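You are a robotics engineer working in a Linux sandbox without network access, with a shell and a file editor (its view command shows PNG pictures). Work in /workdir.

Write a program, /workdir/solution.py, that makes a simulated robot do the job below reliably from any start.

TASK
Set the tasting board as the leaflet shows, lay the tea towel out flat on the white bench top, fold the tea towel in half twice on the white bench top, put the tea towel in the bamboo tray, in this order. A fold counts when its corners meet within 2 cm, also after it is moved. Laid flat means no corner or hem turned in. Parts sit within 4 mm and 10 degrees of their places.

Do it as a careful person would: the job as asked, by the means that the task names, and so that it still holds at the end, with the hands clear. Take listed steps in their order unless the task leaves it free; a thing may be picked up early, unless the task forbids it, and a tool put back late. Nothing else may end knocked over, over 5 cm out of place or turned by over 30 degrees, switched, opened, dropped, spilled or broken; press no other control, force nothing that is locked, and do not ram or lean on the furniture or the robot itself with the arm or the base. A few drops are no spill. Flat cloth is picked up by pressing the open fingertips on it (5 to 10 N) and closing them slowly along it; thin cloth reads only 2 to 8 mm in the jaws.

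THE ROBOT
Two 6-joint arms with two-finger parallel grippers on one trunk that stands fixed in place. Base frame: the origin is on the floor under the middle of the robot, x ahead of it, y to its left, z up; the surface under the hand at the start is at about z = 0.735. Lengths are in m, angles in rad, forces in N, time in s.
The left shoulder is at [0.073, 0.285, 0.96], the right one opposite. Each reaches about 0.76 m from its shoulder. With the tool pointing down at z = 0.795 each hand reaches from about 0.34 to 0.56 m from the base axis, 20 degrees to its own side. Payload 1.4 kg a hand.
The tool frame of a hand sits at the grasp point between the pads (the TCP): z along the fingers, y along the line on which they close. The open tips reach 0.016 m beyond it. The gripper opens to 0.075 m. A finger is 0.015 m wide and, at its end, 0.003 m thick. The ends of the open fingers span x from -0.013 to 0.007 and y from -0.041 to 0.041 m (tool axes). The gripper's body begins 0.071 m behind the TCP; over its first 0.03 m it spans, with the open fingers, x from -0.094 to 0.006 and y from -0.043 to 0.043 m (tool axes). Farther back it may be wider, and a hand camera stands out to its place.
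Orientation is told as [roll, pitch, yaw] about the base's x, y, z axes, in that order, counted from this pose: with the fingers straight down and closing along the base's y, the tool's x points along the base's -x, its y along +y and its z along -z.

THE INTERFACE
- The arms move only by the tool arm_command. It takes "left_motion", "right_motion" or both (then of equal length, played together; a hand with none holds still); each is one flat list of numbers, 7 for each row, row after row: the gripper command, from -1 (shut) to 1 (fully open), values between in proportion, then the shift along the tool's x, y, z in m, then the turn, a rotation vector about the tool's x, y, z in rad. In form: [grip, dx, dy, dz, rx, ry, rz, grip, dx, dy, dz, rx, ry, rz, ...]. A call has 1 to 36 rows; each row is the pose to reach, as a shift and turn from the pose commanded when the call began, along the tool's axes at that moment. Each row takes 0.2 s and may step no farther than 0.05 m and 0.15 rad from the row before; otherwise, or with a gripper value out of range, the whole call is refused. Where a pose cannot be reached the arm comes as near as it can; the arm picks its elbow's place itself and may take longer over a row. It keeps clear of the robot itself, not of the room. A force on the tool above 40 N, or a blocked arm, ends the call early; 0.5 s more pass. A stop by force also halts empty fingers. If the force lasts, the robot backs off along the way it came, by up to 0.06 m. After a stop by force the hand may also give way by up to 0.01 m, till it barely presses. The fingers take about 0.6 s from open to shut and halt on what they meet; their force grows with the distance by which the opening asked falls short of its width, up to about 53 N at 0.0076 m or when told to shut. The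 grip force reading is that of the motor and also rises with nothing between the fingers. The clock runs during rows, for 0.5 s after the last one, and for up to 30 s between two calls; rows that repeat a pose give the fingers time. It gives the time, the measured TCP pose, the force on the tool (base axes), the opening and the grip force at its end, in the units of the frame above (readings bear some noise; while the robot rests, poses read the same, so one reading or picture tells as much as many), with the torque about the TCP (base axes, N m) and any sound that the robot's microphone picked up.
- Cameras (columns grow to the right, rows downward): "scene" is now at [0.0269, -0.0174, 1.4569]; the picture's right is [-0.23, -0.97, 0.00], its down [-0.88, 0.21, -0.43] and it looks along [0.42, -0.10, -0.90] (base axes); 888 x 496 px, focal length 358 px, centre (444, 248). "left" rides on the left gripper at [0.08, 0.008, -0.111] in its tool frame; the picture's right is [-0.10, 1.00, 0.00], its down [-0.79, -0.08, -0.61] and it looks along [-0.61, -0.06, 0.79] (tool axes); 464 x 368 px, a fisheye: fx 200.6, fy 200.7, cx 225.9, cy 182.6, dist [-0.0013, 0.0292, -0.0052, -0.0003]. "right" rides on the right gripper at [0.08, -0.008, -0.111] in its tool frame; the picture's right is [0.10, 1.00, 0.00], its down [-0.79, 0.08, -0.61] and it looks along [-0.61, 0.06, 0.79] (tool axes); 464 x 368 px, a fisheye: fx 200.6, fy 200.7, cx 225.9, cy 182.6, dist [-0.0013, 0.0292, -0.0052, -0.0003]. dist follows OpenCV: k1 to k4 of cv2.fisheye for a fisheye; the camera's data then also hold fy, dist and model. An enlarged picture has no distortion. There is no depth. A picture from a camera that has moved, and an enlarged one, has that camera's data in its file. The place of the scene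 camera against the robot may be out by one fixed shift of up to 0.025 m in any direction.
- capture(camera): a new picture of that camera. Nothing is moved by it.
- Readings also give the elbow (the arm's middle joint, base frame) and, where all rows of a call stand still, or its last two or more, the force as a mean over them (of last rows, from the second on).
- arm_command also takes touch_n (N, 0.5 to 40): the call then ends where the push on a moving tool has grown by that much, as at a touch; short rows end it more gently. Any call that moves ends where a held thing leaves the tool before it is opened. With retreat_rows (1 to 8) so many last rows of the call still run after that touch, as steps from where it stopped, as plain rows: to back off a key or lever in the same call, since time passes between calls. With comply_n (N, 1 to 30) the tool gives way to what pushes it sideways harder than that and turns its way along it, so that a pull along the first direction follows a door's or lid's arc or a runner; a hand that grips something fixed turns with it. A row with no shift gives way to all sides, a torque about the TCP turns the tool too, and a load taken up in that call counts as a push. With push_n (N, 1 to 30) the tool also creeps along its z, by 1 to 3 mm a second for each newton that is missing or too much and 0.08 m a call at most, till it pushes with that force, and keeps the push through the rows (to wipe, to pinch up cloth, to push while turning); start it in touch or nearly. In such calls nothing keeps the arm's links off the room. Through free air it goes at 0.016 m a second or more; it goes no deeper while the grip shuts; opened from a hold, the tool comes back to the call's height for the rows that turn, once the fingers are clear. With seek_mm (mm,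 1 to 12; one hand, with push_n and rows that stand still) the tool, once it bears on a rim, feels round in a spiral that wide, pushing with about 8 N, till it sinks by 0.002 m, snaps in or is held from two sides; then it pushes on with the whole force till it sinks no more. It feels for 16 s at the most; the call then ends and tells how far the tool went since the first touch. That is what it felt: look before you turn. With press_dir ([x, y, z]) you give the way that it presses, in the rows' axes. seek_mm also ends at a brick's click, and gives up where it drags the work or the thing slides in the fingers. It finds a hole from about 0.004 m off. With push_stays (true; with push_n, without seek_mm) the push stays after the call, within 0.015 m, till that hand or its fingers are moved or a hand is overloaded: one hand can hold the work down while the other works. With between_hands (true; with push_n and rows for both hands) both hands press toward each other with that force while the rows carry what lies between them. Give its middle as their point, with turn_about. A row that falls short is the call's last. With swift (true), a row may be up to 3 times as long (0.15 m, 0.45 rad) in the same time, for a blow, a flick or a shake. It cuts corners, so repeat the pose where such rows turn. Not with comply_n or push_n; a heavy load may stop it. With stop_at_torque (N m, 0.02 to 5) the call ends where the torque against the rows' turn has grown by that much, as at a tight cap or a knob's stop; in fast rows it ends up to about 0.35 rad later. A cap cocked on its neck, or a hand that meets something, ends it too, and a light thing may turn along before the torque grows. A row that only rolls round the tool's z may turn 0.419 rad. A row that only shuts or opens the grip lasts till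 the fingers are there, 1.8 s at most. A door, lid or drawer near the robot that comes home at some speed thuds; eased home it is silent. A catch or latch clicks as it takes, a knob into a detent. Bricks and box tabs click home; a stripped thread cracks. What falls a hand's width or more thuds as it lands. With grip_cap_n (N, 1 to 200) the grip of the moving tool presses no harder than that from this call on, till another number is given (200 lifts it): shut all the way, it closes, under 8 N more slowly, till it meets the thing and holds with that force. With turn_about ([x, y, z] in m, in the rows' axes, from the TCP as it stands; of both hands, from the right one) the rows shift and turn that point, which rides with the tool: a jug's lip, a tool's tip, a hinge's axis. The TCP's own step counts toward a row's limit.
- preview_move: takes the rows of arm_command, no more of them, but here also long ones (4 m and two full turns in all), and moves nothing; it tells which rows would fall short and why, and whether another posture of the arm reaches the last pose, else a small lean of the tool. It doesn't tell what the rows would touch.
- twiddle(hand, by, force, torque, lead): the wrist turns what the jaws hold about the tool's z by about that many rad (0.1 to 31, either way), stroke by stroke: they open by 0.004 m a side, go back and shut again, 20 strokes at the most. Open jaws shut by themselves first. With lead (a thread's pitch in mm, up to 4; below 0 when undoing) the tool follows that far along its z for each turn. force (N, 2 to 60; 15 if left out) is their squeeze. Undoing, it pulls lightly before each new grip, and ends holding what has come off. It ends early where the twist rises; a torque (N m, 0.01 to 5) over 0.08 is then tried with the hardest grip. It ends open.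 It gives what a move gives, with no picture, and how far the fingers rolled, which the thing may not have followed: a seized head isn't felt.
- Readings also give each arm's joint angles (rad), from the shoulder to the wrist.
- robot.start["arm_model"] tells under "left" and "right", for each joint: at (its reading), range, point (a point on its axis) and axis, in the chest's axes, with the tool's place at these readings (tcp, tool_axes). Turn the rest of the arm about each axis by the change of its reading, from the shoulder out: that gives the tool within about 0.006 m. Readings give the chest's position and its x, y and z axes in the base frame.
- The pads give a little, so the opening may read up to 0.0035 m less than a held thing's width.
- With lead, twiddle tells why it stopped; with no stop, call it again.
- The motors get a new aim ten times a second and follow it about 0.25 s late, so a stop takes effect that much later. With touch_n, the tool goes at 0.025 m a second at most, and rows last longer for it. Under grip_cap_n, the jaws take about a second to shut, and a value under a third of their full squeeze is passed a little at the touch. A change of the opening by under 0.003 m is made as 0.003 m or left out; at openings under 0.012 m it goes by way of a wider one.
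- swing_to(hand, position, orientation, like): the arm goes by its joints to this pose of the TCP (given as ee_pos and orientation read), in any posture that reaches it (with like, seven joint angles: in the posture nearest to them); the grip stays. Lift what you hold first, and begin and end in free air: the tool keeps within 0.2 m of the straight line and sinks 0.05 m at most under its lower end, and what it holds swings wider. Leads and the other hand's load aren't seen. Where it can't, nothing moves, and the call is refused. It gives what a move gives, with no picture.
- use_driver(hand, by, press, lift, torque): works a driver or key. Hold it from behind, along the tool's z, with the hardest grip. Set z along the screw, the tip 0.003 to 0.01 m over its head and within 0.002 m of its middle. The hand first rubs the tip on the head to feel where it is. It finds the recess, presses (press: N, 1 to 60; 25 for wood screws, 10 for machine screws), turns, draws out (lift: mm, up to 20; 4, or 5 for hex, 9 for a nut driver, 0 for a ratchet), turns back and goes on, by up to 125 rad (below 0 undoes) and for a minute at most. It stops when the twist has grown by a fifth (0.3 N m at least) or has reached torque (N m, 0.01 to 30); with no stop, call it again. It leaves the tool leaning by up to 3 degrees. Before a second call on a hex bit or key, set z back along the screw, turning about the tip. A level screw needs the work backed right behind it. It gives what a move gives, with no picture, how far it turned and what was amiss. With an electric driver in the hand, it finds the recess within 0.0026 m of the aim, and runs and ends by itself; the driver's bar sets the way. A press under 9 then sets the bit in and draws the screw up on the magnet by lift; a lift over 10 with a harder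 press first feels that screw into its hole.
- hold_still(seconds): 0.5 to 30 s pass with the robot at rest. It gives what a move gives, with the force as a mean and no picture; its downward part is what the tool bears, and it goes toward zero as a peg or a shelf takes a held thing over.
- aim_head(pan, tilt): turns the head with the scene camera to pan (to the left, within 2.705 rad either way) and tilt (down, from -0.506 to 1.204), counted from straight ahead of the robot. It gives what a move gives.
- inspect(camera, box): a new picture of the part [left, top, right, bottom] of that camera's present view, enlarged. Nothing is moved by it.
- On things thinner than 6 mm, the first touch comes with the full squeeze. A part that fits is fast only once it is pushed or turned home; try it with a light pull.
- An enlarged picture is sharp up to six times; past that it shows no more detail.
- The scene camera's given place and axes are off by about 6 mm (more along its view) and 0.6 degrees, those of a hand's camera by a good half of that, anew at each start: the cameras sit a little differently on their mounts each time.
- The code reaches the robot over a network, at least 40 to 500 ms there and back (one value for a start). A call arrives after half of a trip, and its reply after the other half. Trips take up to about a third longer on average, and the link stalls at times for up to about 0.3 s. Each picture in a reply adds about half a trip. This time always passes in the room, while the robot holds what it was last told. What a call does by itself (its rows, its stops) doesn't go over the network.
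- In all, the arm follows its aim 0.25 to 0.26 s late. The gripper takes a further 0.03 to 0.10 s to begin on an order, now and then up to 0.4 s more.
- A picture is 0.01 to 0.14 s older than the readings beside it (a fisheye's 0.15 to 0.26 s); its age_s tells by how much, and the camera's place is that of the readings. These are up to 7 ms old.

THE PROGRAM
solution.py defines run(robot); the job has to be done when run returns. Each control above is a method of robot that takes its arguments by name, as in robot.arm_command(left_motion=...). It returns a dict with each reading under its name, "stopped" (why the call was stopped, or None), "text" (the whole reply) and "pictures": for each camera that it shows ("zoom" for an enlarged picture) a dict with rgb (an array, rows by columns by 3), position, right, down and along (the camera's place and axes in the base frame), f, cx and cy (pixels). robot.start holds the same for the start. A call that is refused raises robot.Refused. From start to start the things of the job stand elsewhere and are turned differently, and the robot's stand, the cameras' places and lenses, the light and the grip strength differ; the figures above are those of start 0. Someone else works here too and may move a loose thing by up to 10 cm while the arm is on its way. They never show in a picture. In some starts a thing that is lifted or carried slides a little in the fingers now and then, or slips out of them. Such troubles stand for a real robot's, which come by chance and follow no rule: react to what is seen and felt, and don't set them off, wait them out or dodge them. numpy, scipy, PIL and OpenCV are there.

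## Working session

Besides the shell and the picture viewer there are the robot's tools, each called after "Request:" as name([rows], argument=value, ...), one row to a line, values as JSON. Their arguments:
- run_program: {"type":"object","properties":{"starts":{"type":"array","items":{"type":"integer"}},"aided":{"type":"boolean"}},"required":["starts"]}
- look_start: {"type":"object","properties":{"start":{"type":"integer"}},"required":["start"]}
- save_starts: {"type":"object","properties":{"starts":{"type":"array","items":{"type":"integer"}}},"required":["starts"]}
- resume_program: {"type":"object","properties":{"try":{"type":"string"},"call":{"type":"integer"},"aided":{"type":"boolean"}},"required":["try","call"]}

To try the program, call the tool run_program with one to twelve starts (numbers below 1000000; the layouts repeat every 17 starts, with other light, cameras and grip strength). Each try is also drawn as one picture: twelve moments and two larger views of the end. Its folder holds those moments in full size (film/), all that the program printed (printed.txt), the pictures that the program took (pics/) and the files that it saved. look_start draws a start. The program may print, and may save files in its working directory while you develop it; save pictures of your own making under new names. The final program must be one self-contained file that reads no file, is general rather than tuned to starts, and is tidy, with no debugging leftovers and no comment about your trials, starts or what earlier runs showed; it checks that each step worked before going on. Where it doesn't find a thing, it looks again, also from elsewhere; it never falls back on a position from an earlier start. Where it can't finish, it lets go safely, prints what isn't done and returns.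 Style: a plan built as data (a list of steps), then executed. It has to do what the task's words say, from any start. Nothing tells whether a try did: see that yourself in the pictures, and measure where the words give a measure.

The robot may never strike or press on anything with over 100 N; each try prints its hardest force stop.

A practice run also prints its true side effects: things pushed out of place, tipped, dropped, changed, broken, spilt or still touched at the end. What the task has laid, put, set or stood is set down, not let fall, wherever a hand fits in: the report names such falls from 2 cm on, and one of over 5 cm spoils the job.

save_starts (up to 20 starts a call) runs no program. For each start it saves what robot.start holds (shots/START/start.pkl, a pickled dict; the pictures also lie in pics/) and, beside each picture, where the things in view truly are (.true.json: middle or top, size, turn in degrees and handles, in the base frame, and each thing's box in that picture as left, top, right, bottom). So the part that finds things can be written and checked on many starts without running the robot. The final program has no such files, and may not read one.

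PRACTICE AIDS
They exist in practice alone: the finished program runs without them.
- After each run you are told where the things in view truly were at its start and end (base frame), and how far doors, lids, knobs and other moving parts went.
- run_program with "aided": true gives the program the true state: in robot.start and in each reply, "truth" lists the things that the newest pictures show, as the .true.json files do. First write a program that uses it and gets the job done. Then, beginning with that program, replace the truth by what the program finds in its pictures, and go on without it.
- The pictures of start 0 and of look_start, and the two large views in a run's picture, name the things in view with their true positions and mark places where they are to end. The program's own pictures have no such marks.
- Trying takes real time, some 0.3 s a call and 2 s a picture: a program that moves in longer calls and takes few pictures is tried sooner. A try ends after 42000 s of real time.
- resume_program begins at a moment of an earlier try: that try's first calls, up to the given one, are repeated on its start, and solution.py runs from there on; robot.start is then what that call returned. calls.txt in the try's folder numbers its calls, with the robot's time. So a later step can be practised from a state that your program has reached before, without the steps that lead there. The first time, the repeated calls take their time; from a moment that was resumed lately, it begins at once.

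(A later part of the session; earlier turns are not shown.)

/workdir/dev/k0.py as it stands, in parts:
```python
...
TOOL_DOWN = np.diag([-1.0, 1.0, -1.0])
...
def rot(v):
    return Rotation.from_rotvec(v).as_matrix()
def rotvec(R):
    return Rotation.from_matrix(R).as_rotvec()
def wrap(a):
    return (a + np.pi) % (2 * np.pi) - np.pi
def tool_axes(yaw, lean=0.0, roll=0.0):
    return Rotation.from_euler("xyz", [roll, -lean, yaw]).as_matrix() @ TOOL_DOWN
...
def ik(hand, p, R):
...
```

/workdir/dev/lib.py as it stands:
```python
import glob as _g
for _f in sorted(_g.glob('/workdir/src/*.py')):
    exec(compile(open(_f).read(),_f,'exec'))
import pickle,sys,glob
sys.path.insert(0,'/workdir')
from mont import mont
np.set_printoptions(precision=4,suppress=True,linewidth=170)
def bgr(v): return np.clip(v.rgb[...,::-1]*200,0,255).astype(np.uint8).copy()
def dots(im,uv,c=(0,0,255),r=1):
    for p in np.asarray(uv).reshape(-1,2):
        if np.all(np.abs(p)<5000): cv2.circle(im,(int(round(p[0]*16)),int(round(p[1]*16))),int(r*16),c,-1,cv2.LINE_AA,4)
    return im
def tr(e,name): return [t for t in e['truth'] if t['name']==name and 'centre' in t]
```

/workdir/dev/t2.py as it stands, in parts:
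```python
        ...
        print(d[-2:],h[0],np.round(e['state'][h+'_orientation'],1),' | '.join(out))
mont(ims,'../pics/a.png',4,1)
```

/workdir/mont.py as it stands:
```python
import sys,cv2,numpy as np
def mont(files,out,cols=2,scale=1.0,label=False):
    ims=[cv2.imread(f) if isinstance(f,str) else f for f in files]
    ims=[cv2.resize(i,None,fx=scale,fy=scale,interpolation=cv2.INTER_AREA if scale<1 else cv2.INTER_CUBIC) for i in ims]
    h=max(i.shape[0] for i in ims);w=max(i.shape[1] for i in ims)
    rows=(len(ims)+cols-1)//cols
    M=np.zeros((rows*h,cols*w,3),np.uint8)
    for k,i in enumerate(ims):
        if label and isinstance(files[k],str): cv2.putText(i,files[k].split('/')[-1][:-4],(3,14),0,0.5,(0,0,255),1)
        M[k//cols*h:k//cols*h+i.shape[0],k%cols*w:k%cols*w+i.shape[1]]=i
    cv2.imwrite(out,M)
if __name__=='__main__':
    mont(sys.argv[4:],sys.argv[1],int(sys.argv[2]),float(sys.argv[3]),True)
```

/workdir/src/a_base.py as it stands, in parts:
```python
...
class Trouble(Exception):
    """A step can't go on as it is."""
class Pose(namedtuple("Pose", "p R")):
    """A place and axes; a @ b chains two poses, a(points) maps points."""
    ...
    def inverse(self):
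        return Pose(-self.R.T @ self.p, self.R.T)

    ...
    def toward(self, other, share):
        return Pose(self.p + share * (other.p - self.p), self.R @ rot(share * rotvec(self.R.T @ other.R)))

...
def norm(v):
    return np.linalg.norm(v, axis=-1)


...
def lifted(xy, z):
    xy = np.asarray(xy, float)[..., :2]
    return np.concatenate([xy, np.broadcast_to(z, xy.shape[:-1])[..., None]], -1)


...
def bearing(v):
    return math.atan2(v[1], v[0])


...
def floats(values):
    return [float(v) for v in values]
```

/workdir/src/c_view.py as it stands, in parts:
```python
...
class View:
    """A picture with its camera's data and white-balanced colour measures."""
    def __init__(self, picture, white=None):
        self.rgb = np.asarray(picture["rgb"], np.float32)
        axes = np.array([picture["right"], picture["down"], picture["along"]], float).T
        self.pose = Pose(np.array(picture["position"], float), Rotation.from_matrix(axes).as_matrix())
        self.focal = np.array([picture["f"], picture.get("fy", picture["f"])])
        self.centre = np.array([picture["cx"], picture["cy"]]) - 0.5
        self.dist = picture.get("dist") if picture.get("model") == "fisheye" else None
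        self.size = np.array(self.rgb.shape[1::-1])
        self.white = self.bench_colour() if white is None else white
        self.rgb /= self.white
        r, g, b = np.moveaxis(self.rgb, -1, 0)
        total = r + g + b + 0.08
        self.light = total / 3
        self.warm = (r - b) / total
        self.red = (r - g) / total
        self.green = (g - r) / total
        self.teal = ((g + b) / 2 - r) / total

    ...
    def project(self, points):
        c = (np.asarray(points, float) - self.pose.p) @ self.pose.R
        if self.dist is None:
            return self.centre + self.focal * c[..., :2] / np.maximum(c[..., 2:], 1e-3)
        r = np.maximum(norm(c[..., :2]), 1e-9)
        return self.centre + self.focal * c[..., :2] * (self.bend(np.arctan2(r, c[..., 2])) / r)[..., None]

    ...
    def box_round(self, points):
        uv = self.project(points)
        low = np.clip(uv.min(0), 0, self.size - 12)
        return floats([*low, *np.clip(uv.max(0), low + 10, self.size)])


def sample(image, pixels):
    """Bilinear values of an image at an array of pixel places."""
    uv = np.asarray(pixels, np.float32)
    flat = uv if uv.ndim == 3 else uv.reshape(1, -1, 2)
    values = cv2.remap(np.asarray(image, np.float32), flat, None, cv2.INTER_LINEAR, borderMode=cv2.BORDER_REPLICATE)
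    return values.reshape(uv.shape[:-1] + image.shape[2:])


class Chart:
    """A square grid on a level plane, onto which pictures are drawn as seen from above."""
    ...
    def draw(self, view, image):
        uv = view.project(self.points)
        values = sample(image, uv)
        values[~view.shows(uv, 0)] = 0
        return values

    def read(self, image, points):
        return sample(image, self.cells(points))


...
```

View /workdir/pics/a.png

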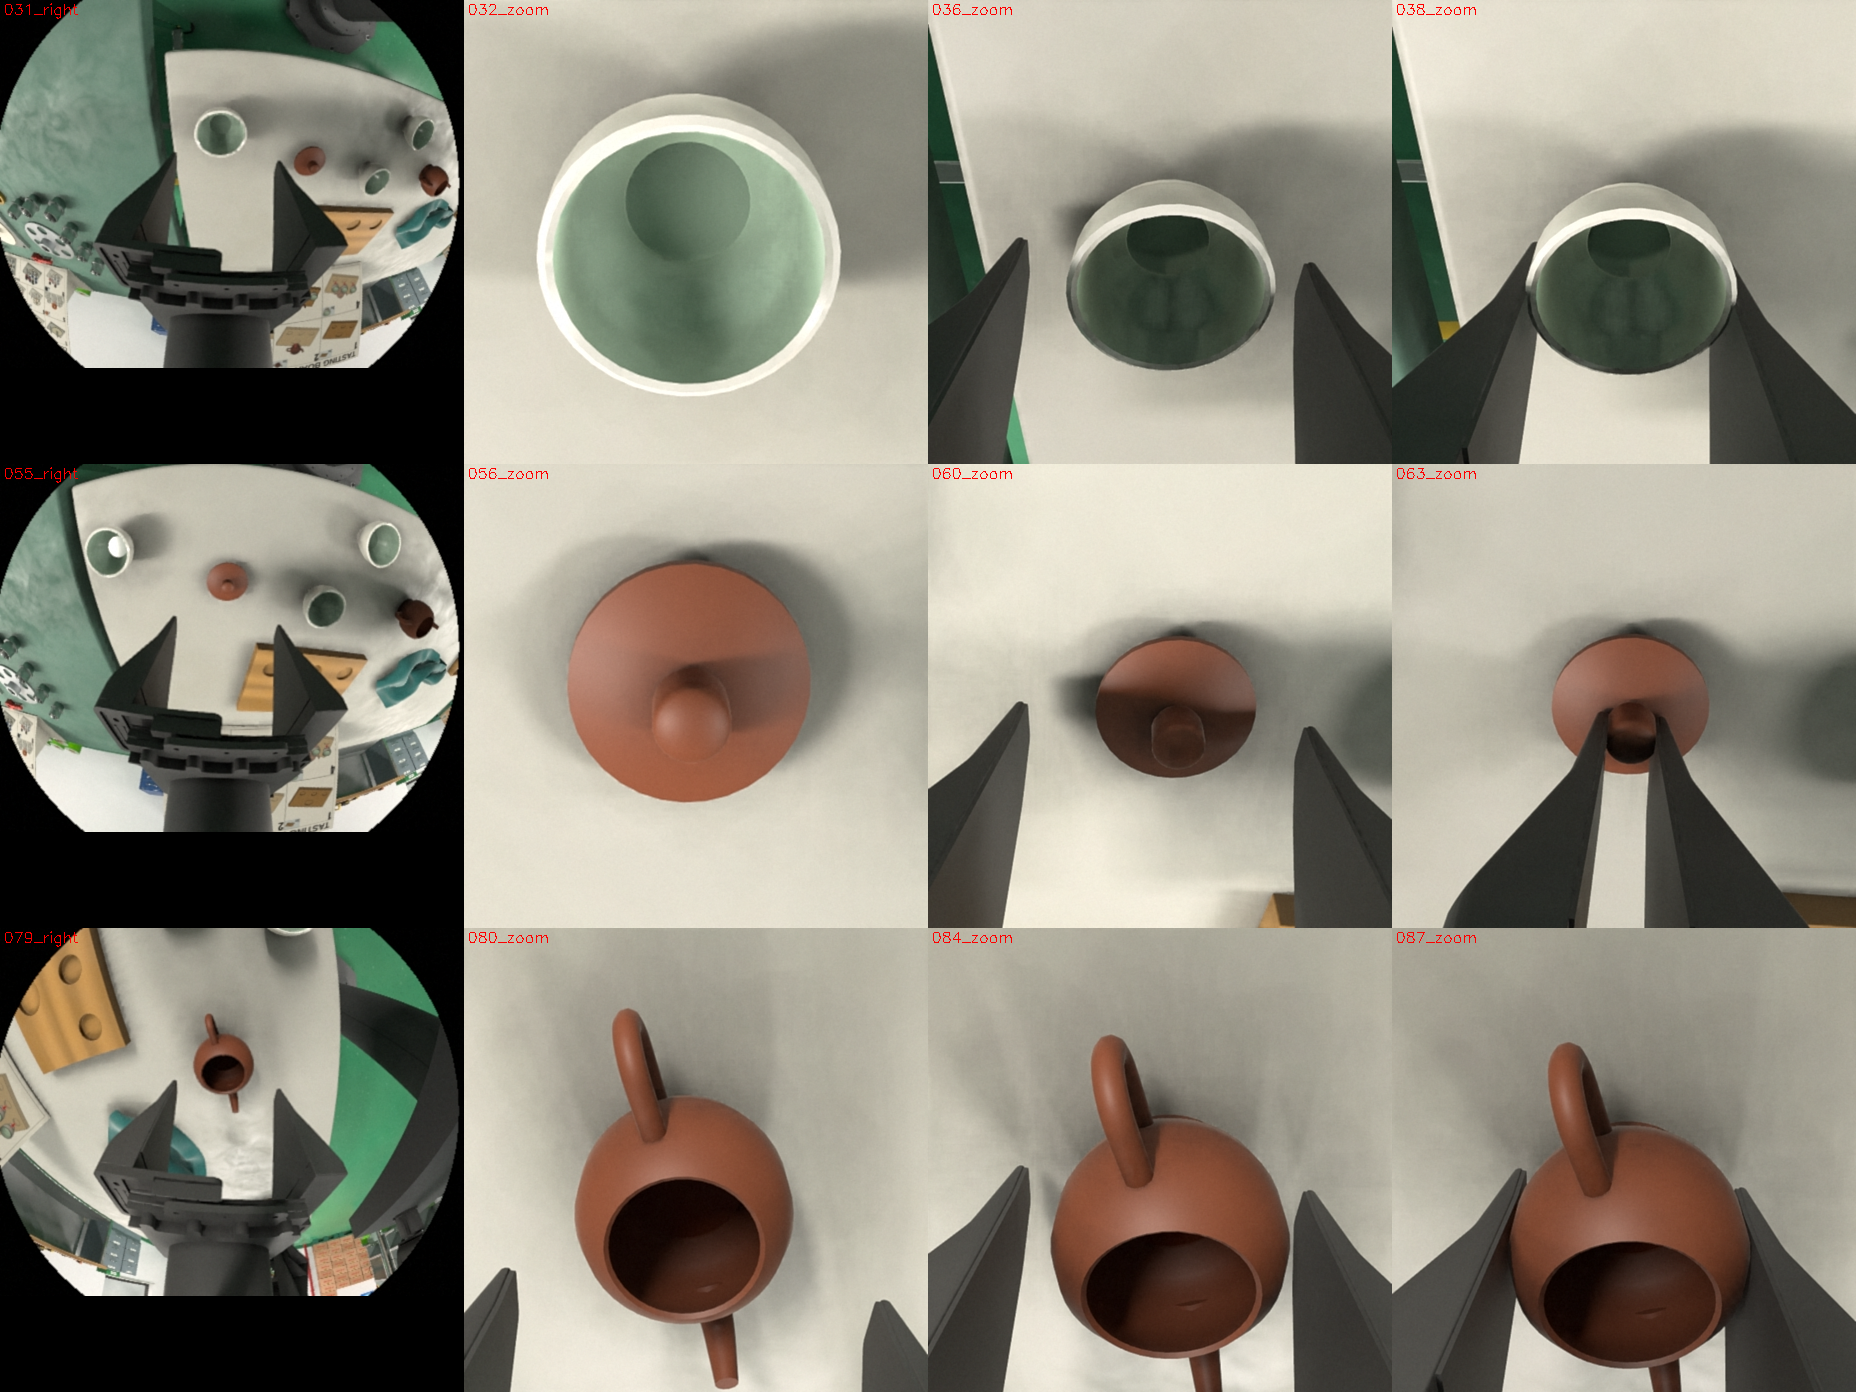

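View /workdir/pics/b.png

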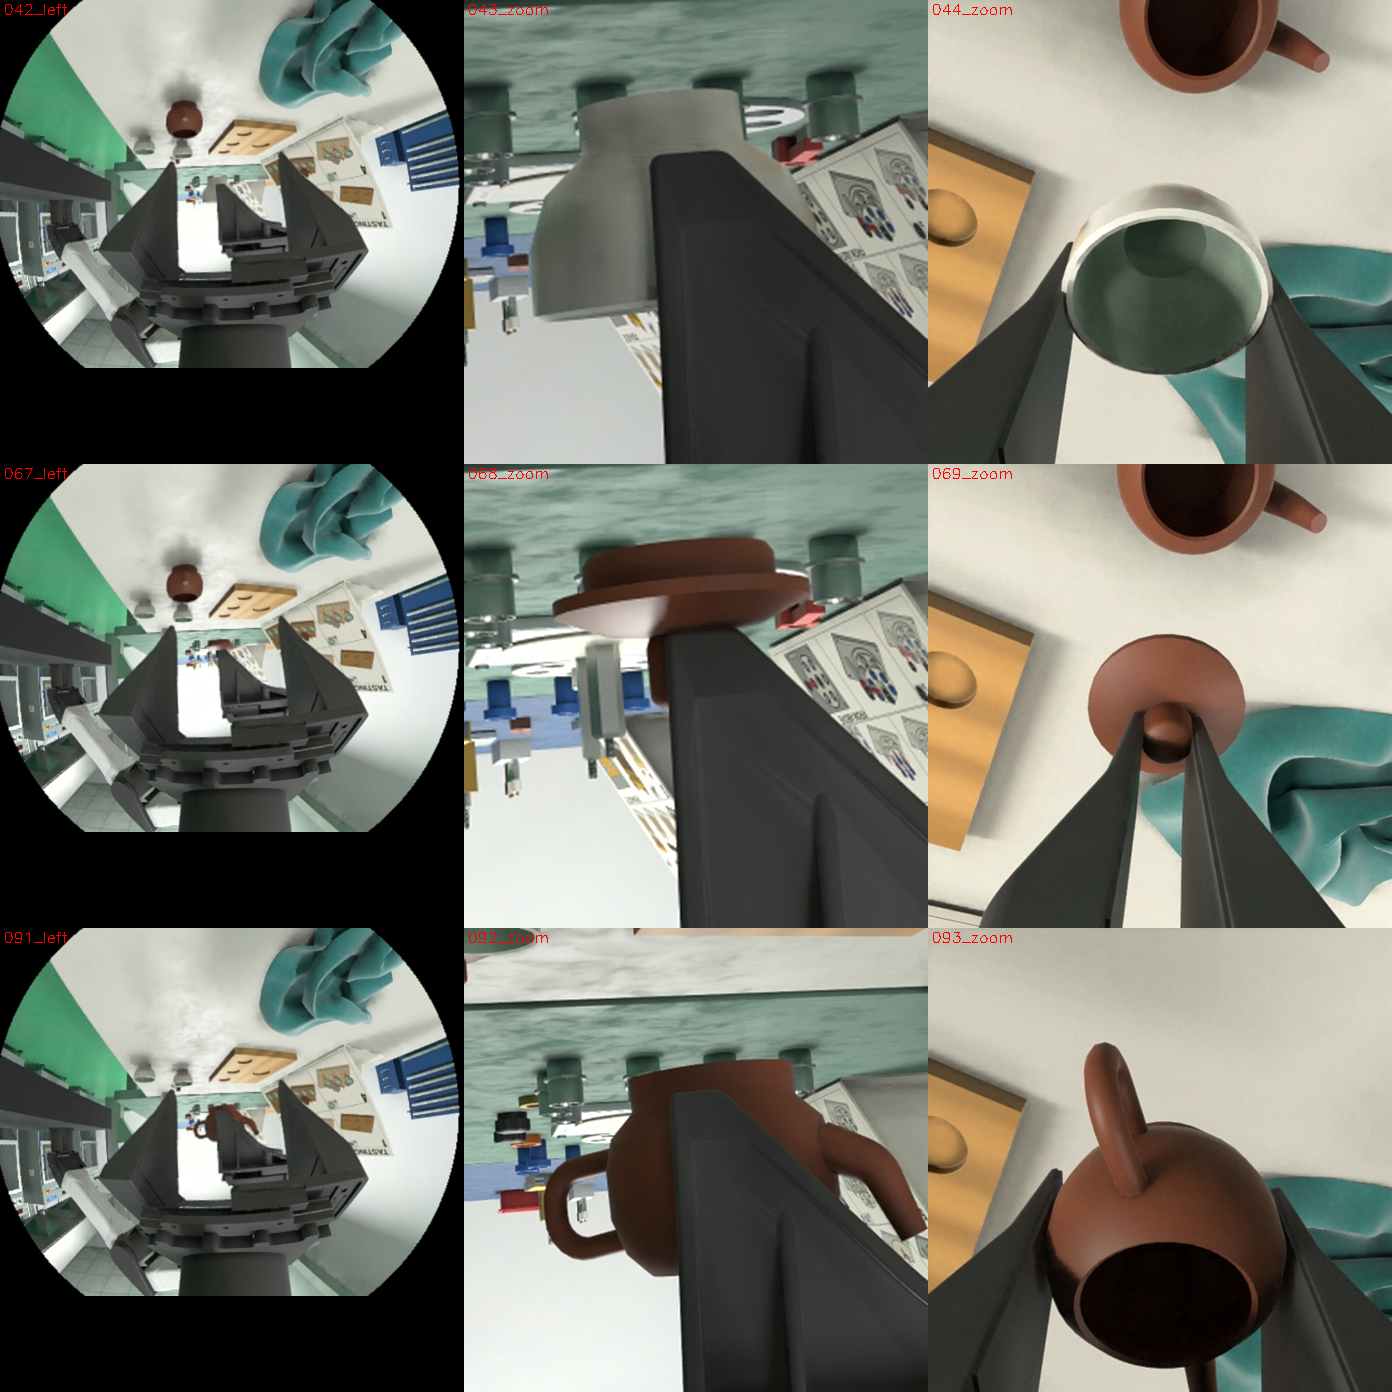

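```bash
cd /workdir/dev; cat > t3.py <<'E'
from k0 import *
import pickle,glob
np.set_printoptions(precision=1,suppress=True,linewidth=170)
for d in sorted(glob.glob('../runs/008_*'))[:4]:
    M=pickle.load(open(d+'/mlog.pkl','rb')); prev={}
    print(d)
    for m in M[:16]:
        h=m['h']; qc=ik(h,*m['cmd']); qm=ik(h,*m['pose']); q=np.array(m['q'])
        if h in prev: print(h[0],m['kind'][:2],'dcmd',np.round((qc-prev[h][0])*1e3),'dq',np.round((qm-prev[h][1])*1e3),'lag',np.round((qc-qm)*1e3))
        prev[h]=(qc,qm)
E
python3 t3.py | head -48
```

```text
../runs/008_start17
r sw dcmd [1383.   17.  165. -388. -118. -450.] dq [1377.   23.  156. -373. -119. -445.] lag [  2. -15.  11.  -6.  -2.  -3.]
r go dcmd [  -1.  448. -373.  -74.   -0.   -1.] dq [  -5.  425. -356.  -75.    1.   -9.] lag [ 5.  8. -7. -5. -3.  5.]
r go dcmd [ -6. -21.  13.   9.  -1.  -6.] dq [-3. -2.  0. -0. -1. -5.] lag [  2. -12.   6.   4.  -4.   3.]
r go dcmd [12. -0. -1. -0.  2. 12.] dq [ 5. -1.  0. -0.  1.  4.] lag [  9. -11.   5.   3.  -2.  11.]
r go dcmd [ -7. -15.  23.  -7.  -1.  -7.] dq [-1. -5. 15.  0.  0.  0.] lag [  3. -21.  12.  -4.  -4.   3.]
r go dcmd [ 10.   8.   7. -16.   2.  10.] dq [  8.  -0.  10. -15.  -0.   4.] lag [  5. -12.   9.  -4.  -2.   9.]
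r go dcmd [ -21.  -63.  277. -233.  140.  605.] dq [ -12.  -54.  277. -230.  133.  610.] lag [ -5. -21.   9.  -7.   5.   4.]
r go dcmd [  3.  10. -29.  19.   1.   3.] dq [ 4.  1. -9.  8.  1.  3.] lag [ -5. -12. -11.   4.   5.   4.]
r go dcmd [-7. 11. -8. -4. -2. -7.] dq [-6.  1. -7. -1. -1. -1.] lag [ -6.  -1. -12.   1.   5.  -2.]
r go dcmd [-5. -3.  2.  1. -1. -5.] dq [-5.  1. -2.  3.  1.  1.] lag [-6. -5. -7. -1.  3. -7.]
r go dcmd [ -3.  -8.  20. -12.  -1.  -3.] dq [-1. -0.  1. -5. -1. -1.] lag [ -8. -13.  12.  -8.   3.  -9.]
r go dcmd [-153.  -70.   91.   55. -173. -874.] dq [-156.  -66.   95.   40. -161. -871.] lag [ -5. -17.   8.   6.  -9. -12.]
r go dcmd [  4.  -4.  29. -25.   1.   4.] dq [ -0.  -3.  25. -12.   0.   1.] lag [ -1. -17.  11.  -7.  -8.  -8.]
r go dcmd [  2.   2. -11.   9.   0.   2.] dq [ 2. -0. -1.  2. -0. -2.] lag [ -1. -15.   1.   1.  -8.  -4.]
../runs/008_start18
r sw dcmd [1543. -127.  340. -555.  280.  721.] dq [1539. -113.  342. -555.  271.  717.] lag [ 2. -9.  5.  0.  3.  4.]
r go dcmd [ -17.  512. -241. -276.   -6.  -17.] dq [ -12.  490. -221. -273.   -2.  -10.] lag [ -3.  13. -14.  -3.  -1.  -3.]
r go dcmd [  1.   5. -26.  21.   0.   1.] dq [  0.   3. -26.   8.  -1.   1.] lag [ -2.  16. -15.  10.   1.  -3.]
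r go dcmd [-22.   3. -10.   1.  -8. -22.] dq [-21.   4. -12.   5.  -4. -20.] lag [ -3.  15. -14.   6.  -3.  -4.]
r go dcmd [  1. -14.  10.   4.   0.   1.] dq [ 0.  0. -3.  5.  1.  1.] lag [-2.  1. -1.  5. -3. -4.]
r go dcmd [ -2.  24. -37.  13.  -1.  -2.] dq [ -1.  12. -26.  11.  -1.  -2.] lag [ -3.  12. -12.   7.  -3.  -4.]
r go dcmd [-104.  -94.  189. -225.  -64. -256.] dq [-101.  -70.  169. -209.  -58. -252.] lag [ -7. -11.   8.  -9.  -9.  -9.]
r go dcmd [ 2. -6.  7. -0.  1.  2.] dq [-1. -4.  8. -4. -1. -0.] lag [ -4. -14.   7.  -6.  -7.  -6.]
r go dcmd [ -8. -15.   2.  12.  -4.  -7.] dq [ -6. -18.   7.  -2.  -4.  -7.] lag [ -5. -11.   2.   8.  -6.  -6.]
r go dcmd [16. -9.  5.  7.  7. 15.] dq [ 7. -6.  1.  4.  3.  5.] lag [  4. -14.   6.  10.  -2.   4.]
r go dcmd [ 8. -4. -4. 10.  4.  7.] dq [ 8. -4.  2.  6. -2.  4.] lag [  5. -14.   0.  14.   3.   7.]
r go dcmd [ -46. -129.   53.   28. -302. -540.] dq [ -36. -125.   47.   38. -292. -529.] lag [ -5. -18.   6.   4.  -6.  -3.]
r go dcmd [  2. -37.  18.  18.   1.   2.] dq [ -0. -38.  11.  17.   0.   1.] lag [ -3. -16.  13.   5.  -6.  -2.]
r go dcmd [ 10.   1. -11.   9.   5.   8.] dq [ 5.  1. -0. 11.  2.  2.] lag [  2. -15.   2.   3.  -3.   4.]
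../runs/008_start19
r sw dcmd [1472.  119.   74. -600. -237. -440.] dq [1467.   98.   77. -581. -240. -424.] lag [ 3. 11.  4. -3. -4. -6.]
r go dcmd [  13.  554. -622.   65.    5.   12.] dq [  13.  550. -599.   50.   -0.    3.] lag [  3.  15. -18.  12.   2.   3.]
r go dcmd [ -2.   8.  10. -18.  -1.  -2.] dq [-0. 12. -2. -0.  1.  0.] lag [ 1. 11. -6. -6.  0.  1.]
r go dcmd [ -8. -21.  32. -10.  -3.  -8.] dq [ -4.  -3.  24. -13.   1.  -0.] lag [-3. -6.  2. -2. -5. -7.]
r go dcmd [ -8.  -4. -19.  25.  -3.  -7.] dq [-5.  1. -3. 13. -1. -7.] lag [ -6. -11. -14.   9.  -6.  -7.]
r go dcmd [  4.  12. -31.  19.   2.   4.] dq [ -0.   2. -32.  15.   1.  -0.] lag [ -2.  -1. -14.  13.  -6.  -3.]
r go dcmd [-113. -170.  350. -361.  254.  527.] dq [-110. -158.  333. -343.  239.  517.] lag [ -5. -13.   3.  -6.  10.   6.]
r go dcmd [  5. -25.  40. -15.   3.   4.] dq [  0. -23.  39. -14.   1.   2.] lag [ -0. -15.   5.  -6.  11.   9.]
r go dcmd [ -9.  -0.  12. -12.  -5.  -7.] dq [ -4.  -1.   8. -11.   1.   1.] lag [ -5. -15.   8.  -7.   6.   1.]
r go dcmd [ -7.  12.   4. -16.  -4.  -6.] dq [-10.   1.  10. -18.  -3.  -2.] lag [-2. -4.  2. -5.  5. -3.]
r go dcmd [ 5. -3. -1.  4.  3.  4.] dq [ 4. -1.  2. -2.  3.  2.] lag [-1. -5. -1.  0.  5. -0.]
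r go dcmd [  66.  114. -224.  179.  223.  372.] dq [  62.   99. -213.  172.  220.  362.] lag [  3.  11. -11.   8.   8.   9.]
r go dcmd [ -0.   2.   9. -10.  -0.  -0.] dq [ 1.  0. -0.  0.  0.  1.] lag [ 2. 12. -3. -3.  8.  9.]
r go dcmd [ 1.  9. -7. -2.  1.  1.] dq [ 0. 10.  1. -2. -2. -0.] lag [  4.  11. -11.  -3.  10.  10.]
../runs/008_start20
r sw dcmd [1540.  227.  -97. -226.   44.  492.] dq [1535.  225. -100. -217.   27.  496.] lag [ 1. 11. -7. -5.  5.  5.]
r go dcmd [   8.  531. -549.   19.    1.    8.] dq [   8.  529. -545.    3.   -0.   11.] lag [  1.  12. -11.  11.   6.   1.]
```

```bash
cd /workdir; cat runs/006_start9/solution.py; cat runs/006_start9/printed.txt | cut -c1-230 | head -40; P=runs/006_start9/pics; python3 mont.py pics/a.png 3 0.7 $P/005_zoom.png $P/014_zoom.png $P/016_zoom.png $P/025_zoom.png $P/027_zoom.png $P/030_zoom.png $P/035_zoom.png $P/039_zoom.png
```

```text
import sys; sys.path.insert(0,'/workdir/dev')
from rig0 import *
def run(robot):
    g=Rig(robot)
    try: main(g,robot)
    finally: g.save()
def main(g,robot):
    g.upd(robot.aim_head(pan=0,tilt=1.0))
    g.swing('left',[0.35,0.40,0.90],tool_axes(0))
    g.swing('right',[0.32,-0.35,0.90],tool_axes(0))
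    p=g.cap('scene'); C=towel(g)
    bench=np.array(g.thing('white bench top')[0]['top']); y0=bench[1]+0.02; x0=bench[0]-0.34
    B=box(p,[x0+0.22,y0,0.74],0.2,0.01)
    g.zoom('scene',B)
    c=C[3]; R=tool_axes(0.5,0.45)
    g.go({'right':(np.r_[c[:2],0.86],R)})
    pinch(g,{'right':(c+[0.004,-0.008,0],R)},w=0.03)
    g.zoom('right',[150,90,300,240])
    g.go({'right':(np.array([c[0]-0.05,c[1]-0.08,0.86]),R)}); g.zoom('scene',B); C=towel(g)
    c=C[0]; R=tool_axes(-0.4,0.2)
    g.go({'left':(np.r_[c[:2],0.86],R)})
    pinch(g,{'left':(c+[0,-0.008,0],R)},w=0.03)
    g.zoom('left',[150,90,300,240])
    RL,RR=tool_axes(-0.5,0.7),tool_axes(0.5,0.7)
    x=x0+0.30
    g.go({'left':([x,y0+0.09,1.0],RL),'right':([x,y0-0.09,1.0],RR)}); g.zoom('scene',[294,50,594,300]); towel(g)
    g.go({'left':([x,y0+0.16,1.0],RL),'right':([x,y0-0.16,1.0],RR)},step=0.005,touch_n=3); g.show('left','taut'); g.show('right','taut'); g.zoom('scene',[294,50,594,300]); towel(g)
    yl,yr=g.pose('left')[0][1]-0.003,g.pose('right')[0][1]+0.003
    g.go({'left':([x,yl,0.96],RL),'right':([x,yr,0.96],RR)})
    RL,RR=tool_axes(-0.4,0.5),tool_axes(0.4,0.5)
    g.go({'left':([x0+0.12,yl,0.775],RL),'right':([x0+0.12,yr,0.775],RR)},step=0.02)
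    g.go({'left':([x0+0.08,yl,0.748],RL),'right':([x0+0.08,yr,0.748],RR)},step=0.02);g.show('left','laid'); g.zoom('scene',B); towel(g)
    g.go({h:g.cmd[h] for h in SIDE},grip=-0.2)
    g.go({h:(g.cmd[h][0]+[-0.02,0,0.05],g.cmd[h][1]) for h in SIDE})
    g.go({'left':([0.35,0.40,0.90],tool_axes(0)),'right':([0.32,-0.35,0.90],tool_axes(0))},step=0.045); g.zoom('scene',B); towel(g); g.show('left','end')
 open 0.31 top 0.786 [[0.468, 0.111, 0.736], [0.445, 0.009, 0.736], [0.549, -0.079, 0.736], [0.535, 0.061, 0.736]] sides [0.105 0.136 0.141 0.084]
   TEXT ["right hand out of reach, approached as far as the arm can: row 16 (row 16: the arm can't take that pose from this posture; short by 0.022 m and 0.035 rad)"]
near right t 11.0 real 12 p [0.5283 0.0382 0.7597] lag [-10.7 -14.8  12.7] [ 0.4  0.3 -1.3] F [4.0, 3.7, 1.7] w 0.0304 0.1 
press right t 12.7 real 17 p [0.5269 0.0383 0.757 ] lag [12.   2.7 43.7] [ 4.6 -5.  -1.2] F [-2.7, -0.9, 7.0] w 0.0304 0.3 
shut right t 14.3 real 24 p [0.5267 0.0387 0.7568] lag [11.8  3.1 43.5] [ 4.6 -5.  -1.2] F [0.2, 1.0, 7.8] w 0.0018 52.7 
up right t 15.8 real 31 p [0.5216 0.0346 0.7873] lag [-17.4 -18.4 -12.7] [-0.9  2.4 -1. ] F [9.7, 6.7, -1.9] w 0.0018 53.2 
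 open 0.24 top 0.843 [[0.472, 0.099, 0.738], [0.444, 0.009, 0.736], [0.549, -0.08, 0.736], [0.469, -0.022, 0.825]] sides [0.094 0.138 0.133 0.149]
near left t 23.3 real 62 p [0.4763 0.0902 0.7565] lag [ 4.3 -0.8  9.5] [-0.5 -0.8 -0.2] F [0.0, -0.2, 1.5] w 0.0302 0.1 
press left t 24.6 real 70 p [0.4748 0.0904 0.7534] lag [17.6 -8.2 22.5] [-2.  -3.7 -0.1] F [0.6, 0.0, 6.1] w 0.0301 0.1 
shut left t 30.9 real 103 p [0.4739 0.0885 0.753 ] lag [ 16.7 -10.1  22.1] [-2.5 -3.5 -0.1] F [-1.3, 0.6, 7.3] w 0.0 39.4 
up left t 32.1 real 112 p [0.4679 0.0932 0.7898] lag [ -4.1   2.2 -10.2] [ 0.1  1.3 -0. ] F [-3.0, 1.5, -1.2] w 0.0 40.2 
 open 0.25 top 0.975 [[0.434, -0.196, 0.736], [0.45, -0.111, 0.736], [0.626, -0.165, 0.736], [0.515, -0.129, 0.959]] sides [0.086 0.184 0.252 0.247]
taut left t 36.0 real 131 p [0.5293 0.0543 0.9888] lag [ -0.7   0.  -11.2] [0.8 1.4 0.5] F [-1.2, 1.1, -0.1] w 0.0 39.3 stopped in row 2 (left hand): the force on the tool changed by as much
taut right t 36.0 real 131 p [ 0.517  -0.1479  0.9913] lag [-13.    0.   -8.7] [-0.8  2.3 -1.1] F [2.0, 0.6, 1.4] w 0.0018 53.5 stopped in row 2 (left hand): the force on the tool changed by as much
 open 0.25 top 0.977 [[0.447, -0.214, 0.736], [0.45, -0.111, 0.736], [0.628, -0.168, 0.736], [0.516, -0.131, 0.961]] sides [0.103 0.187 0.254 0.25 ]
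   TEXT ["right hand out of reach, approached as far as the arm can: row 3 (row 3: the arm would meet the robot's body; short by 0.015 m and 0.0 rad)"]
laid left t 42.1 real 160 p [0.3068 0.0501 0.7473] lag [-3.2 -1.2 -0.7] [0.4 1.1 0.4] F [0.5, 0.0, 5.8] w 0.0 39.6 
 open 0.3 top 0.784 [[0.372, -0.208, 0.736], [0.387, -0.1, 0.736], [0.539, -0.188, 0.758], [0.305, -0.13, 0.747]] sides [0.109 0.177 0.241 0.103]
   TEXT ["left hand out of reach, approached as far as the arm can: row 1 (row 1: the arm would meet the robot's body; short by 0.019 m and 0.0 rad)", "right hand out of reach, approached as far as the arm can: row 1 (row 1: the a
 open 0.38 top 0.783 [[0.371, -0.208, 0.736], [0.387, -0.1, 0.736], [0.541, -0.191, 0.756], [0.275, -0.204, 0.754]] sides [0.109 0.18  0.266 0.098]
end left t 46.8 real 181 p [0.3561 0.3979 0.8539] lag [  6.1  -2.1 -46.1] [0.5 0.9 0.7] F [-5.6, -2.1, -0.2] w 0.0301 0.1 
```

View /workdir/pics/a.png

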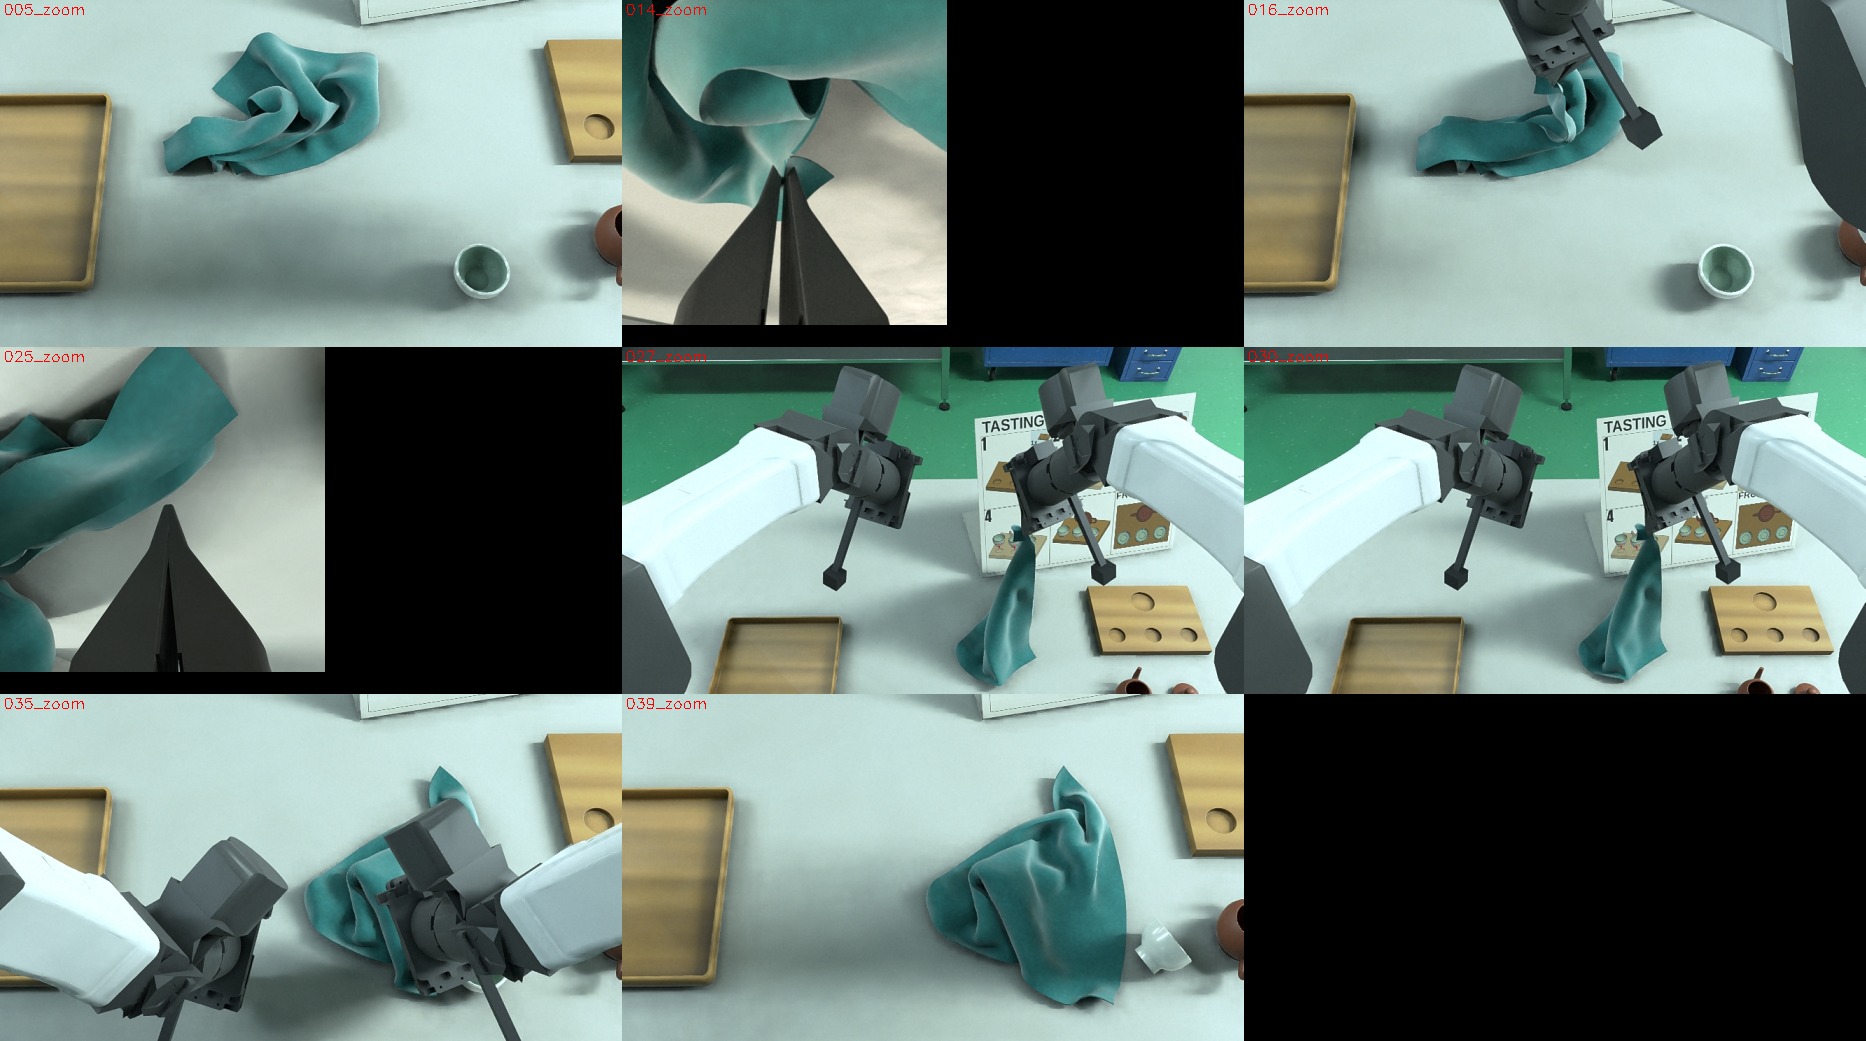

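```bash
cd /workdir; cat > src/b_arm.py <<'E'
# ---------------------------------------------------------------- the arms

SIDES = {"left": 1.0, "right": -1.0}
OTHER = {"left": "right", "right": "left"}
JOINT_LOW = np.array([-2.583, -1.536, 0.035, -1.536, 0.035, -2.059])
JOINT_HIGH = np.array([3.019, 2.059, 3.054, 1.536, 3.107, 2.059])
JOINT_STIFFNESS = np.array([80.0, 80.0, 80.0, 10.0, 10.0, 10.0])
JOINT_DRAG = np.array([0.004, 0.013, 0.011, 0.007, 0.006, 0.006])  # how far friction holds a joint back
UPPER_ARM, FOREARM, FOREARM_BEND = 0.264, math.hypot(0.06, 0.245), math.atan2(0.06, 0.245)
FULL_OPENING, TIP = 0.075, 0.016


def shoulder(hand):
    return np.array([0.06, 0.3 * SIDES[hand], 0.96])


def joints_for(hand, pose):
    """The elbow-up joint angles for a pose of the tool; out of reach, those of the stretched arm."""
    side, x, z = SIDES[hand], pose.R[:, 0], pose.R[:, 2]
    wrist = pose.p - 0.1664 * z - 0.044 * x - shoulder(hand)
    swing = bearing(wrist)
    c, s = math.cos(swing), math.sin(swing)
    pitch = math.atan2(z[0] * c + z[1] * s, z[2]) % (2 * math.pi)
    out = wrist[0] * c + wrist[1] * s - 0.074 * math.sin(pitch) - 0.02
    up = wrist[2] - 0.074 * math.cos(pitch)
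    cosine = (out * out + up * up - UPPER_ARM ** 2 - FOREARM ** 2) / (2 * UPPER_ARM * FOREARM)
    bend = math.acos(min(max(cosine, -1), 1))
    lift = math.atan2(out, up) - math.atan2(FOREARM * math.sin(bend), UPPER_ARM + FOREARM * math.cos(bend))
    elbow = bend + FOREARM_BEND
    axis = np.array([c * math.cos(pitch), s * math.cos(pitch), -math.sin(pitch)])
    return np.array([-side * swing, lift, elbow, wrap(pitch - lift - elbow),
                     math.acos(min(max(side * (z[0] * s - z[1] * c), -1), 1)),
                     side * math.atan2(axis @ pose.R[:, 1], axis @ x)])


def reach_margin(hand, pose):
    """How far (rad) the joints are from their ends and the arm from being stretched."""
    q = joints_for(hand, pose)
    return min((q - JOINT_LOW).min(), (JOINT_HIGH - q).min(), q[2] - FOREARM_BEND - 0.3)


def arm_at(hand, q):
    """The tool's pose, the joints' places and the joints' axes at these angles."""
    s = SIDES[hand]
    points = np.array([[0.06, 0.3 * s, 0.92], [0.08, 0.3 * s, 0.96], [0.08, 0.3 * s, 1.224], [0.02, 0.3 * s, 1.469],
                       [0.02, 0.3 * s, 1.543], [0.02, 0.3 * s, 1.543], [0.064, 0.1336 * s, 1.543]])
    axes = np.array([[0, 0, -s], [0, 1, 0], [0, 1, 0], [0, 1, 0], [-s, 0, 0], [0, 1, 0]])
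    R = np.array([[1, 0, 0], [0, 0, -s], [0, s, 0]])
    for j in range(6):
        turn = rot(axes[j] * q[j])
        points[j + 1:] = (points[j + 1:] - points[j]) @ turn.T + points[j]
        axes[j + 1:] = axes[j + 1:] @ turn.T
        R = turn @ R
    return Pose(points[6], R), points[:6], axes


def wind_up(hand, q, force):
    """The joints' extra lead that makes the tool press with this force."""
    tool, points, axes = arm_at(hand, q)
    return np.cross(axes, tool.p - points) @ force / JOINT_STIFFNESS


def rows_between(a, b, pace, turn):
    return max(1, math.ceil(norm(b.p - a.p) / pace), math.ceil(norm(rotvec(a.R.T @ b.R)) / turn))


class Stopped(Trouble):
    """The robot ended a move early."""


class Rig:
    """The robot, with moves that make up for the friction in its soft joints."""

    def __init__(self, robot):
        self.robot = robot
        self.state = dict(robot.start)
        self.aim = {hand: self.pose(hand) for hand in SIDES}
        self.opening = {hand: self.width(hand) for hand in SIDES}
        self.drag = {hand: np.zeros(6) for hand in SIDES}
        self.whites = {}

    def call(self, tool, **arguments):
        try:
            reply = getattr(self.robot, tool)(**arguments)
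        except self.robot.Refused as refusal:
            raise Trouble(f"{tool} was refused: {refusal}") from None
        self.state.update(reply)
        return reply

    def pose(self, hand):
        turn = Rotation.from_euler("xyz", self.state[hand + "_orientation"]).as_matrix()
        return Pose(np.array(self.state[hand + "_ee_pos"], float), turn @ TOOL_DOWN)

    def width(self, hand):
        return self.state[hand + "_gripper_width"]

    def lead(self, hand):
        return joints_for(hand, self.aim[hand]) - joints_for(hand, self.pose(hand))

    def look(self, camera):
        view = View(self.call("capture", camera=camera)["pictures"][camera])
        self.whites[camera] = view.white
        return view

    def zoom(self, camera, view, points):
        reply = self.call("inspect", camera=camera, box=view.box_round(points))
        return View(reply["pictures"]["zoom"], view.white)

    def swing(self, hand, pose):
        angles = Rotation.from_matrix(pose.R @ TOOL_DOWN).as_euler("xyz")
        like = np.insert(joints_for(hand, pose), 2, 0.0)
        reply = self.call("swing_to", hand=hand, position=floats(pose.p), orientation=floats(angles), like=floats(like))
        self.aim[hand] = self.pose(hand) if reply["stopped"] else pose
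        self.drag[hand] = np.clip(self.lead(hand), -JOINT_DRAG, JOINT_DRAG)
        if reply["stopped"]:
            raise Stopped(reply["stopped"])

    def play(self, rows, **options):
        """Sends rows of (aim, opening) to one hand or both."""
        for first in range(0, len(next(iter(rows.values()))), 36):
            part = {hand: rows[hand][first:first + 36] for hand in rows}
            motions = {}
            for hand in rows:
                steps = [(self.aim[hand].inverse() @ aim, opening) for aim, opening in part[hand]]
                motions[hand + "_motion"] = floats(
                    v for step, opening in steps
                    for v in (np.clip(2 * opening / FULL_OPENING - 1, -1, 1), *step.p, *rotvec(step.R)))
            reply = self.call("arm_command", **motions, **options)
            short = re.search(r"\w+ hand out of reach[^\n]*", reply["text"])
            for hand in rows:
                self.aim[hand], self.opening[hand] = part[hand][-1]
                if reply["stopped"] or short:
                    self.aim[hand] = self.pose(hand)
            if reply["stopped"] or short:
                raise Stopped(reply["stopped"] or short.group(0))

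    def move(self, routes, opening=None, pace=0.03, turn=0.11, force=None):
        """Takes hands from where they are through poses; at the last they press with force, if one is given."""
        routes = {hand: [self.pose(hand)] + ([way] if isinstance(way, Pose) else list(way))
                  for hand, way in routes.items()}
        legs = range(len(next(iter(routes.values()))) - 1)
        counts = [max(rows_between(*way[leg:leg + 2], pace, turn) for way in routes.values()) for leg in legs]
        rows = {}
        for hand, way in routes.items():
            poses = [way[leg].toward(way[leg + 1], (k + 1) / counts[leg]) for leg in legs for k in range(counts[leg])]
            q, drag, aims = joints_for(hand, way[0]), self.drag[hand], []
            for pose in poses:
                last, q = q, joints_for(hand, pose)
                drag = np.clip(drag + 8 * (q - last), -JOINT_DRAG, JOINT_DRAG)
                aims.append(self.ahead(hand, pose, drag))
            if force is not None:
                aims.append(self.ahead(hand, poses[-1], drag + wind_up(hand, q, force)))
            self.drag[hand] = drag
            goal = self.opening[hand] if opening is None else opening
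            rows[hand] = list(zip(aims, np.linspace(self.opening[hand], goal, len(aims) + 1)[1:]))
        self.play(self.spaced(rows))

    @staticmethod
    def ahead(hand, pose, lead):
        """The aim that lies ahead of a pose by these joint angles."""
        q = joints_for(hand, pose)
        return arm_at(hand, q + lead)[0] @ (arm_at(hand, q)[0].inverse() @ pose)

    def spaced(self, rows):
        """The rows, with more put in where a step would be too long."""
        result, last = {hand: [] for hand in rows}, {hand: self.aim[hand] for hand in rows}
        for row in zip(*rows.values()):
            count = max(rows_between(last[hand], aim, 0.049, 0.148) for hand, (aim, _) in zip(rows, row))
            for hand, (aim, opening) in zip(rows, row):
                result[hand] += [(last[hand].toward(aim, (k + 1) / count), opening) for k in range(count)]
                last[hand] = aim
        return result

    def nudge(self, hand, pose, near=0.0008, tries=4):
        """Works a hand onto a pose close by, joint by joint against their friction."""
        for _ in range(tries):
            if norm(self.pose(hand).p - pose.p) < near:
                return
            error = joints_for(hand, pose) - joints_for(hand, self.pose(hand))
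            lead, way = self.lead(hand), np.sign(error)
            pushed = way * np.clip(way * lead, 0.8 * JOINT_DRAG, 2.5 * JOINT_DRAG)
            lead = np.where(np.abs(error) > 0.0012, pushed, lead - error)
            self.drag[hand] = np.clip(lead, -JOINT_DRAG, JOINT_DRAG)
            self.play(self.spaced({hand: [(self.ahead(hand, pose, lead), self.opening[hand])]}))

    def grip(self, hands, opening, rows=1, **options):
        self.play({hand: [(self.aim[hand], w) for w in np.linspace(self.opening[hand], opening, rows + 1)[1:]]
                   for hand in hands}, **options)
E
cat > dev/t3.py <<'E'
from lib import *
import k0,time
rng=np.random.default_rng(0); worst=0
for h in SIDES:
  for i in range(300):
    P=Pose(np.array([rng.uniform(.2,.5),SIDES[h]*rng.uniform(0,.5),rng.uniform(.75,.9)]),tool_axes(rng.uniform(-1,1),rng.uniform(0,.7),rng.uniform(-.3,.3)))
    q=k0.ik(h,*P)
    if q is None: continue
    worst=max(worst,np.abs(q-joints_for(h,P)).max(),norm(arm_at(h,q)[0].p-P.p),np.abs(arm_at(h,q)[0].R-P.R).max())
print(worst)
t=time.time()
for i in range(1000): reach_margin(h,P)
print(time.time()-t)
# colour statistics
for d in sorted(glob.glob('../runs/008_*')):
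    L=pickle.load(open(d+'/log.pkl','rb'))
    if not L: continue
    v=View(L[0]['pic']); t=tr(L[0],'tea towel')[0]; c=np.array(t['centre'])
    P=lifted(c[:2]+rng.normal(0,.02,(300,2)),.75); px=sample(v.rgb,v.project(P)); tl=sample(v.teal,v.project(P)); px=px[tl>.06]
    print(d[-2:],np.round(v.white),np.median(px,0).round(2),np.percentile(tl[tl>.06],[5,50,95]).round(3),np.percentile((px[:,1]-px[:,2])/(px[:,1]-px[:,0]),[5,50,95]).round(2))
E
cd dev; python3 t3.py; python3 -c "import mujoco" 2>&1 | tail -1
```

```text
2.6645352591003757e-15
0.012259721755981445
17 [205. 213. 213.] [0.34 0.6  0.61] [0.085 0.146 0.201] [-0.1  -0.05 -0.02]
18 [208. 218. 227.] [0.34 0.55 0.57] [0.076 0.139 0.217] [-0.21 -0.1  -0.01]
19 [209. 211. 204.] [0.31 0.56 0.57] [0.082 0.171 0.2  ] [-0.13 -0.06  0.01]
20 [231. 222. 211.] [0.28 0.49 0.5 ] [0.099 0.173 0.225] [-0.08 -0.03  0.01]
22 [213. 215. 210.] [0.32 0.56 0.57] [0.084 0.146 0.194] [-0.11 -0.05 -0.  ]
24 [225. 228. 210.] [0.28 0.48 0.49] [0.088 0.168 0.202] [-0.1  -0.05 -0.01]
25 [200. 196. 179.] [0.34 0.56 0.56] [0.075 0.132 0.198] [-0.13 -0.04  0.04]
27 [207. 203. 188.] [0.29 0.54 0.55] [0.097 0.177 0.26 ] [-0.09 -0.03  0.06]
28 [204. 210. 207.] [0.26 0.49 0.51] [0.083 0.17  0.272] [-0.11 -0.05 -0.02]
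30 [216. 220. 208.] [0.3  0.53 0.53] [0.085 0.173 0.284] [-0.08 -0.01  0.08]
32 [214. 218. 208.] [0.28 0.49 0.5 ] [0.101 0.164 0.209] [-0.06 -0.02  0.01]
```

```bash
cd /workdir; python3 - <<'E'
import re
s=open('src/c_view.py').read()
s=s.replace("self.teal = ((g + b) / 2 - r) / total","self.teal = (np.minimum(g, b) - r - 0.7 * np.abs(g - b)) / total")
open('src/c_view.py','w').write(s)
E
cd dev; cat > t3.py <<'E'
from lib import *
ims=[]
for d in sorted(glob.glob('../runs/008_*')):
    L=pickle.load(open(d+'/log.pkl','rb'))
    if not L: continue
    v=View(L[0]['pic']); ch=Chart([0.5,0],0.8,0.0025)
    im=np.clip(ch.draw(v,v.rgb)[...,::-1]*200,0,255).astype(np.uint8)
    im=im.transpose(1,0,2)[::-1,::-1][100:520].copy(); cv2.putText(im,d[-2:],(5,20),0,.7,(0,0,255),2); ims.append(im)
mont(ims,'../pics/a.png',3,1)
E
python3 t3.py
```

```text
(no output)
```

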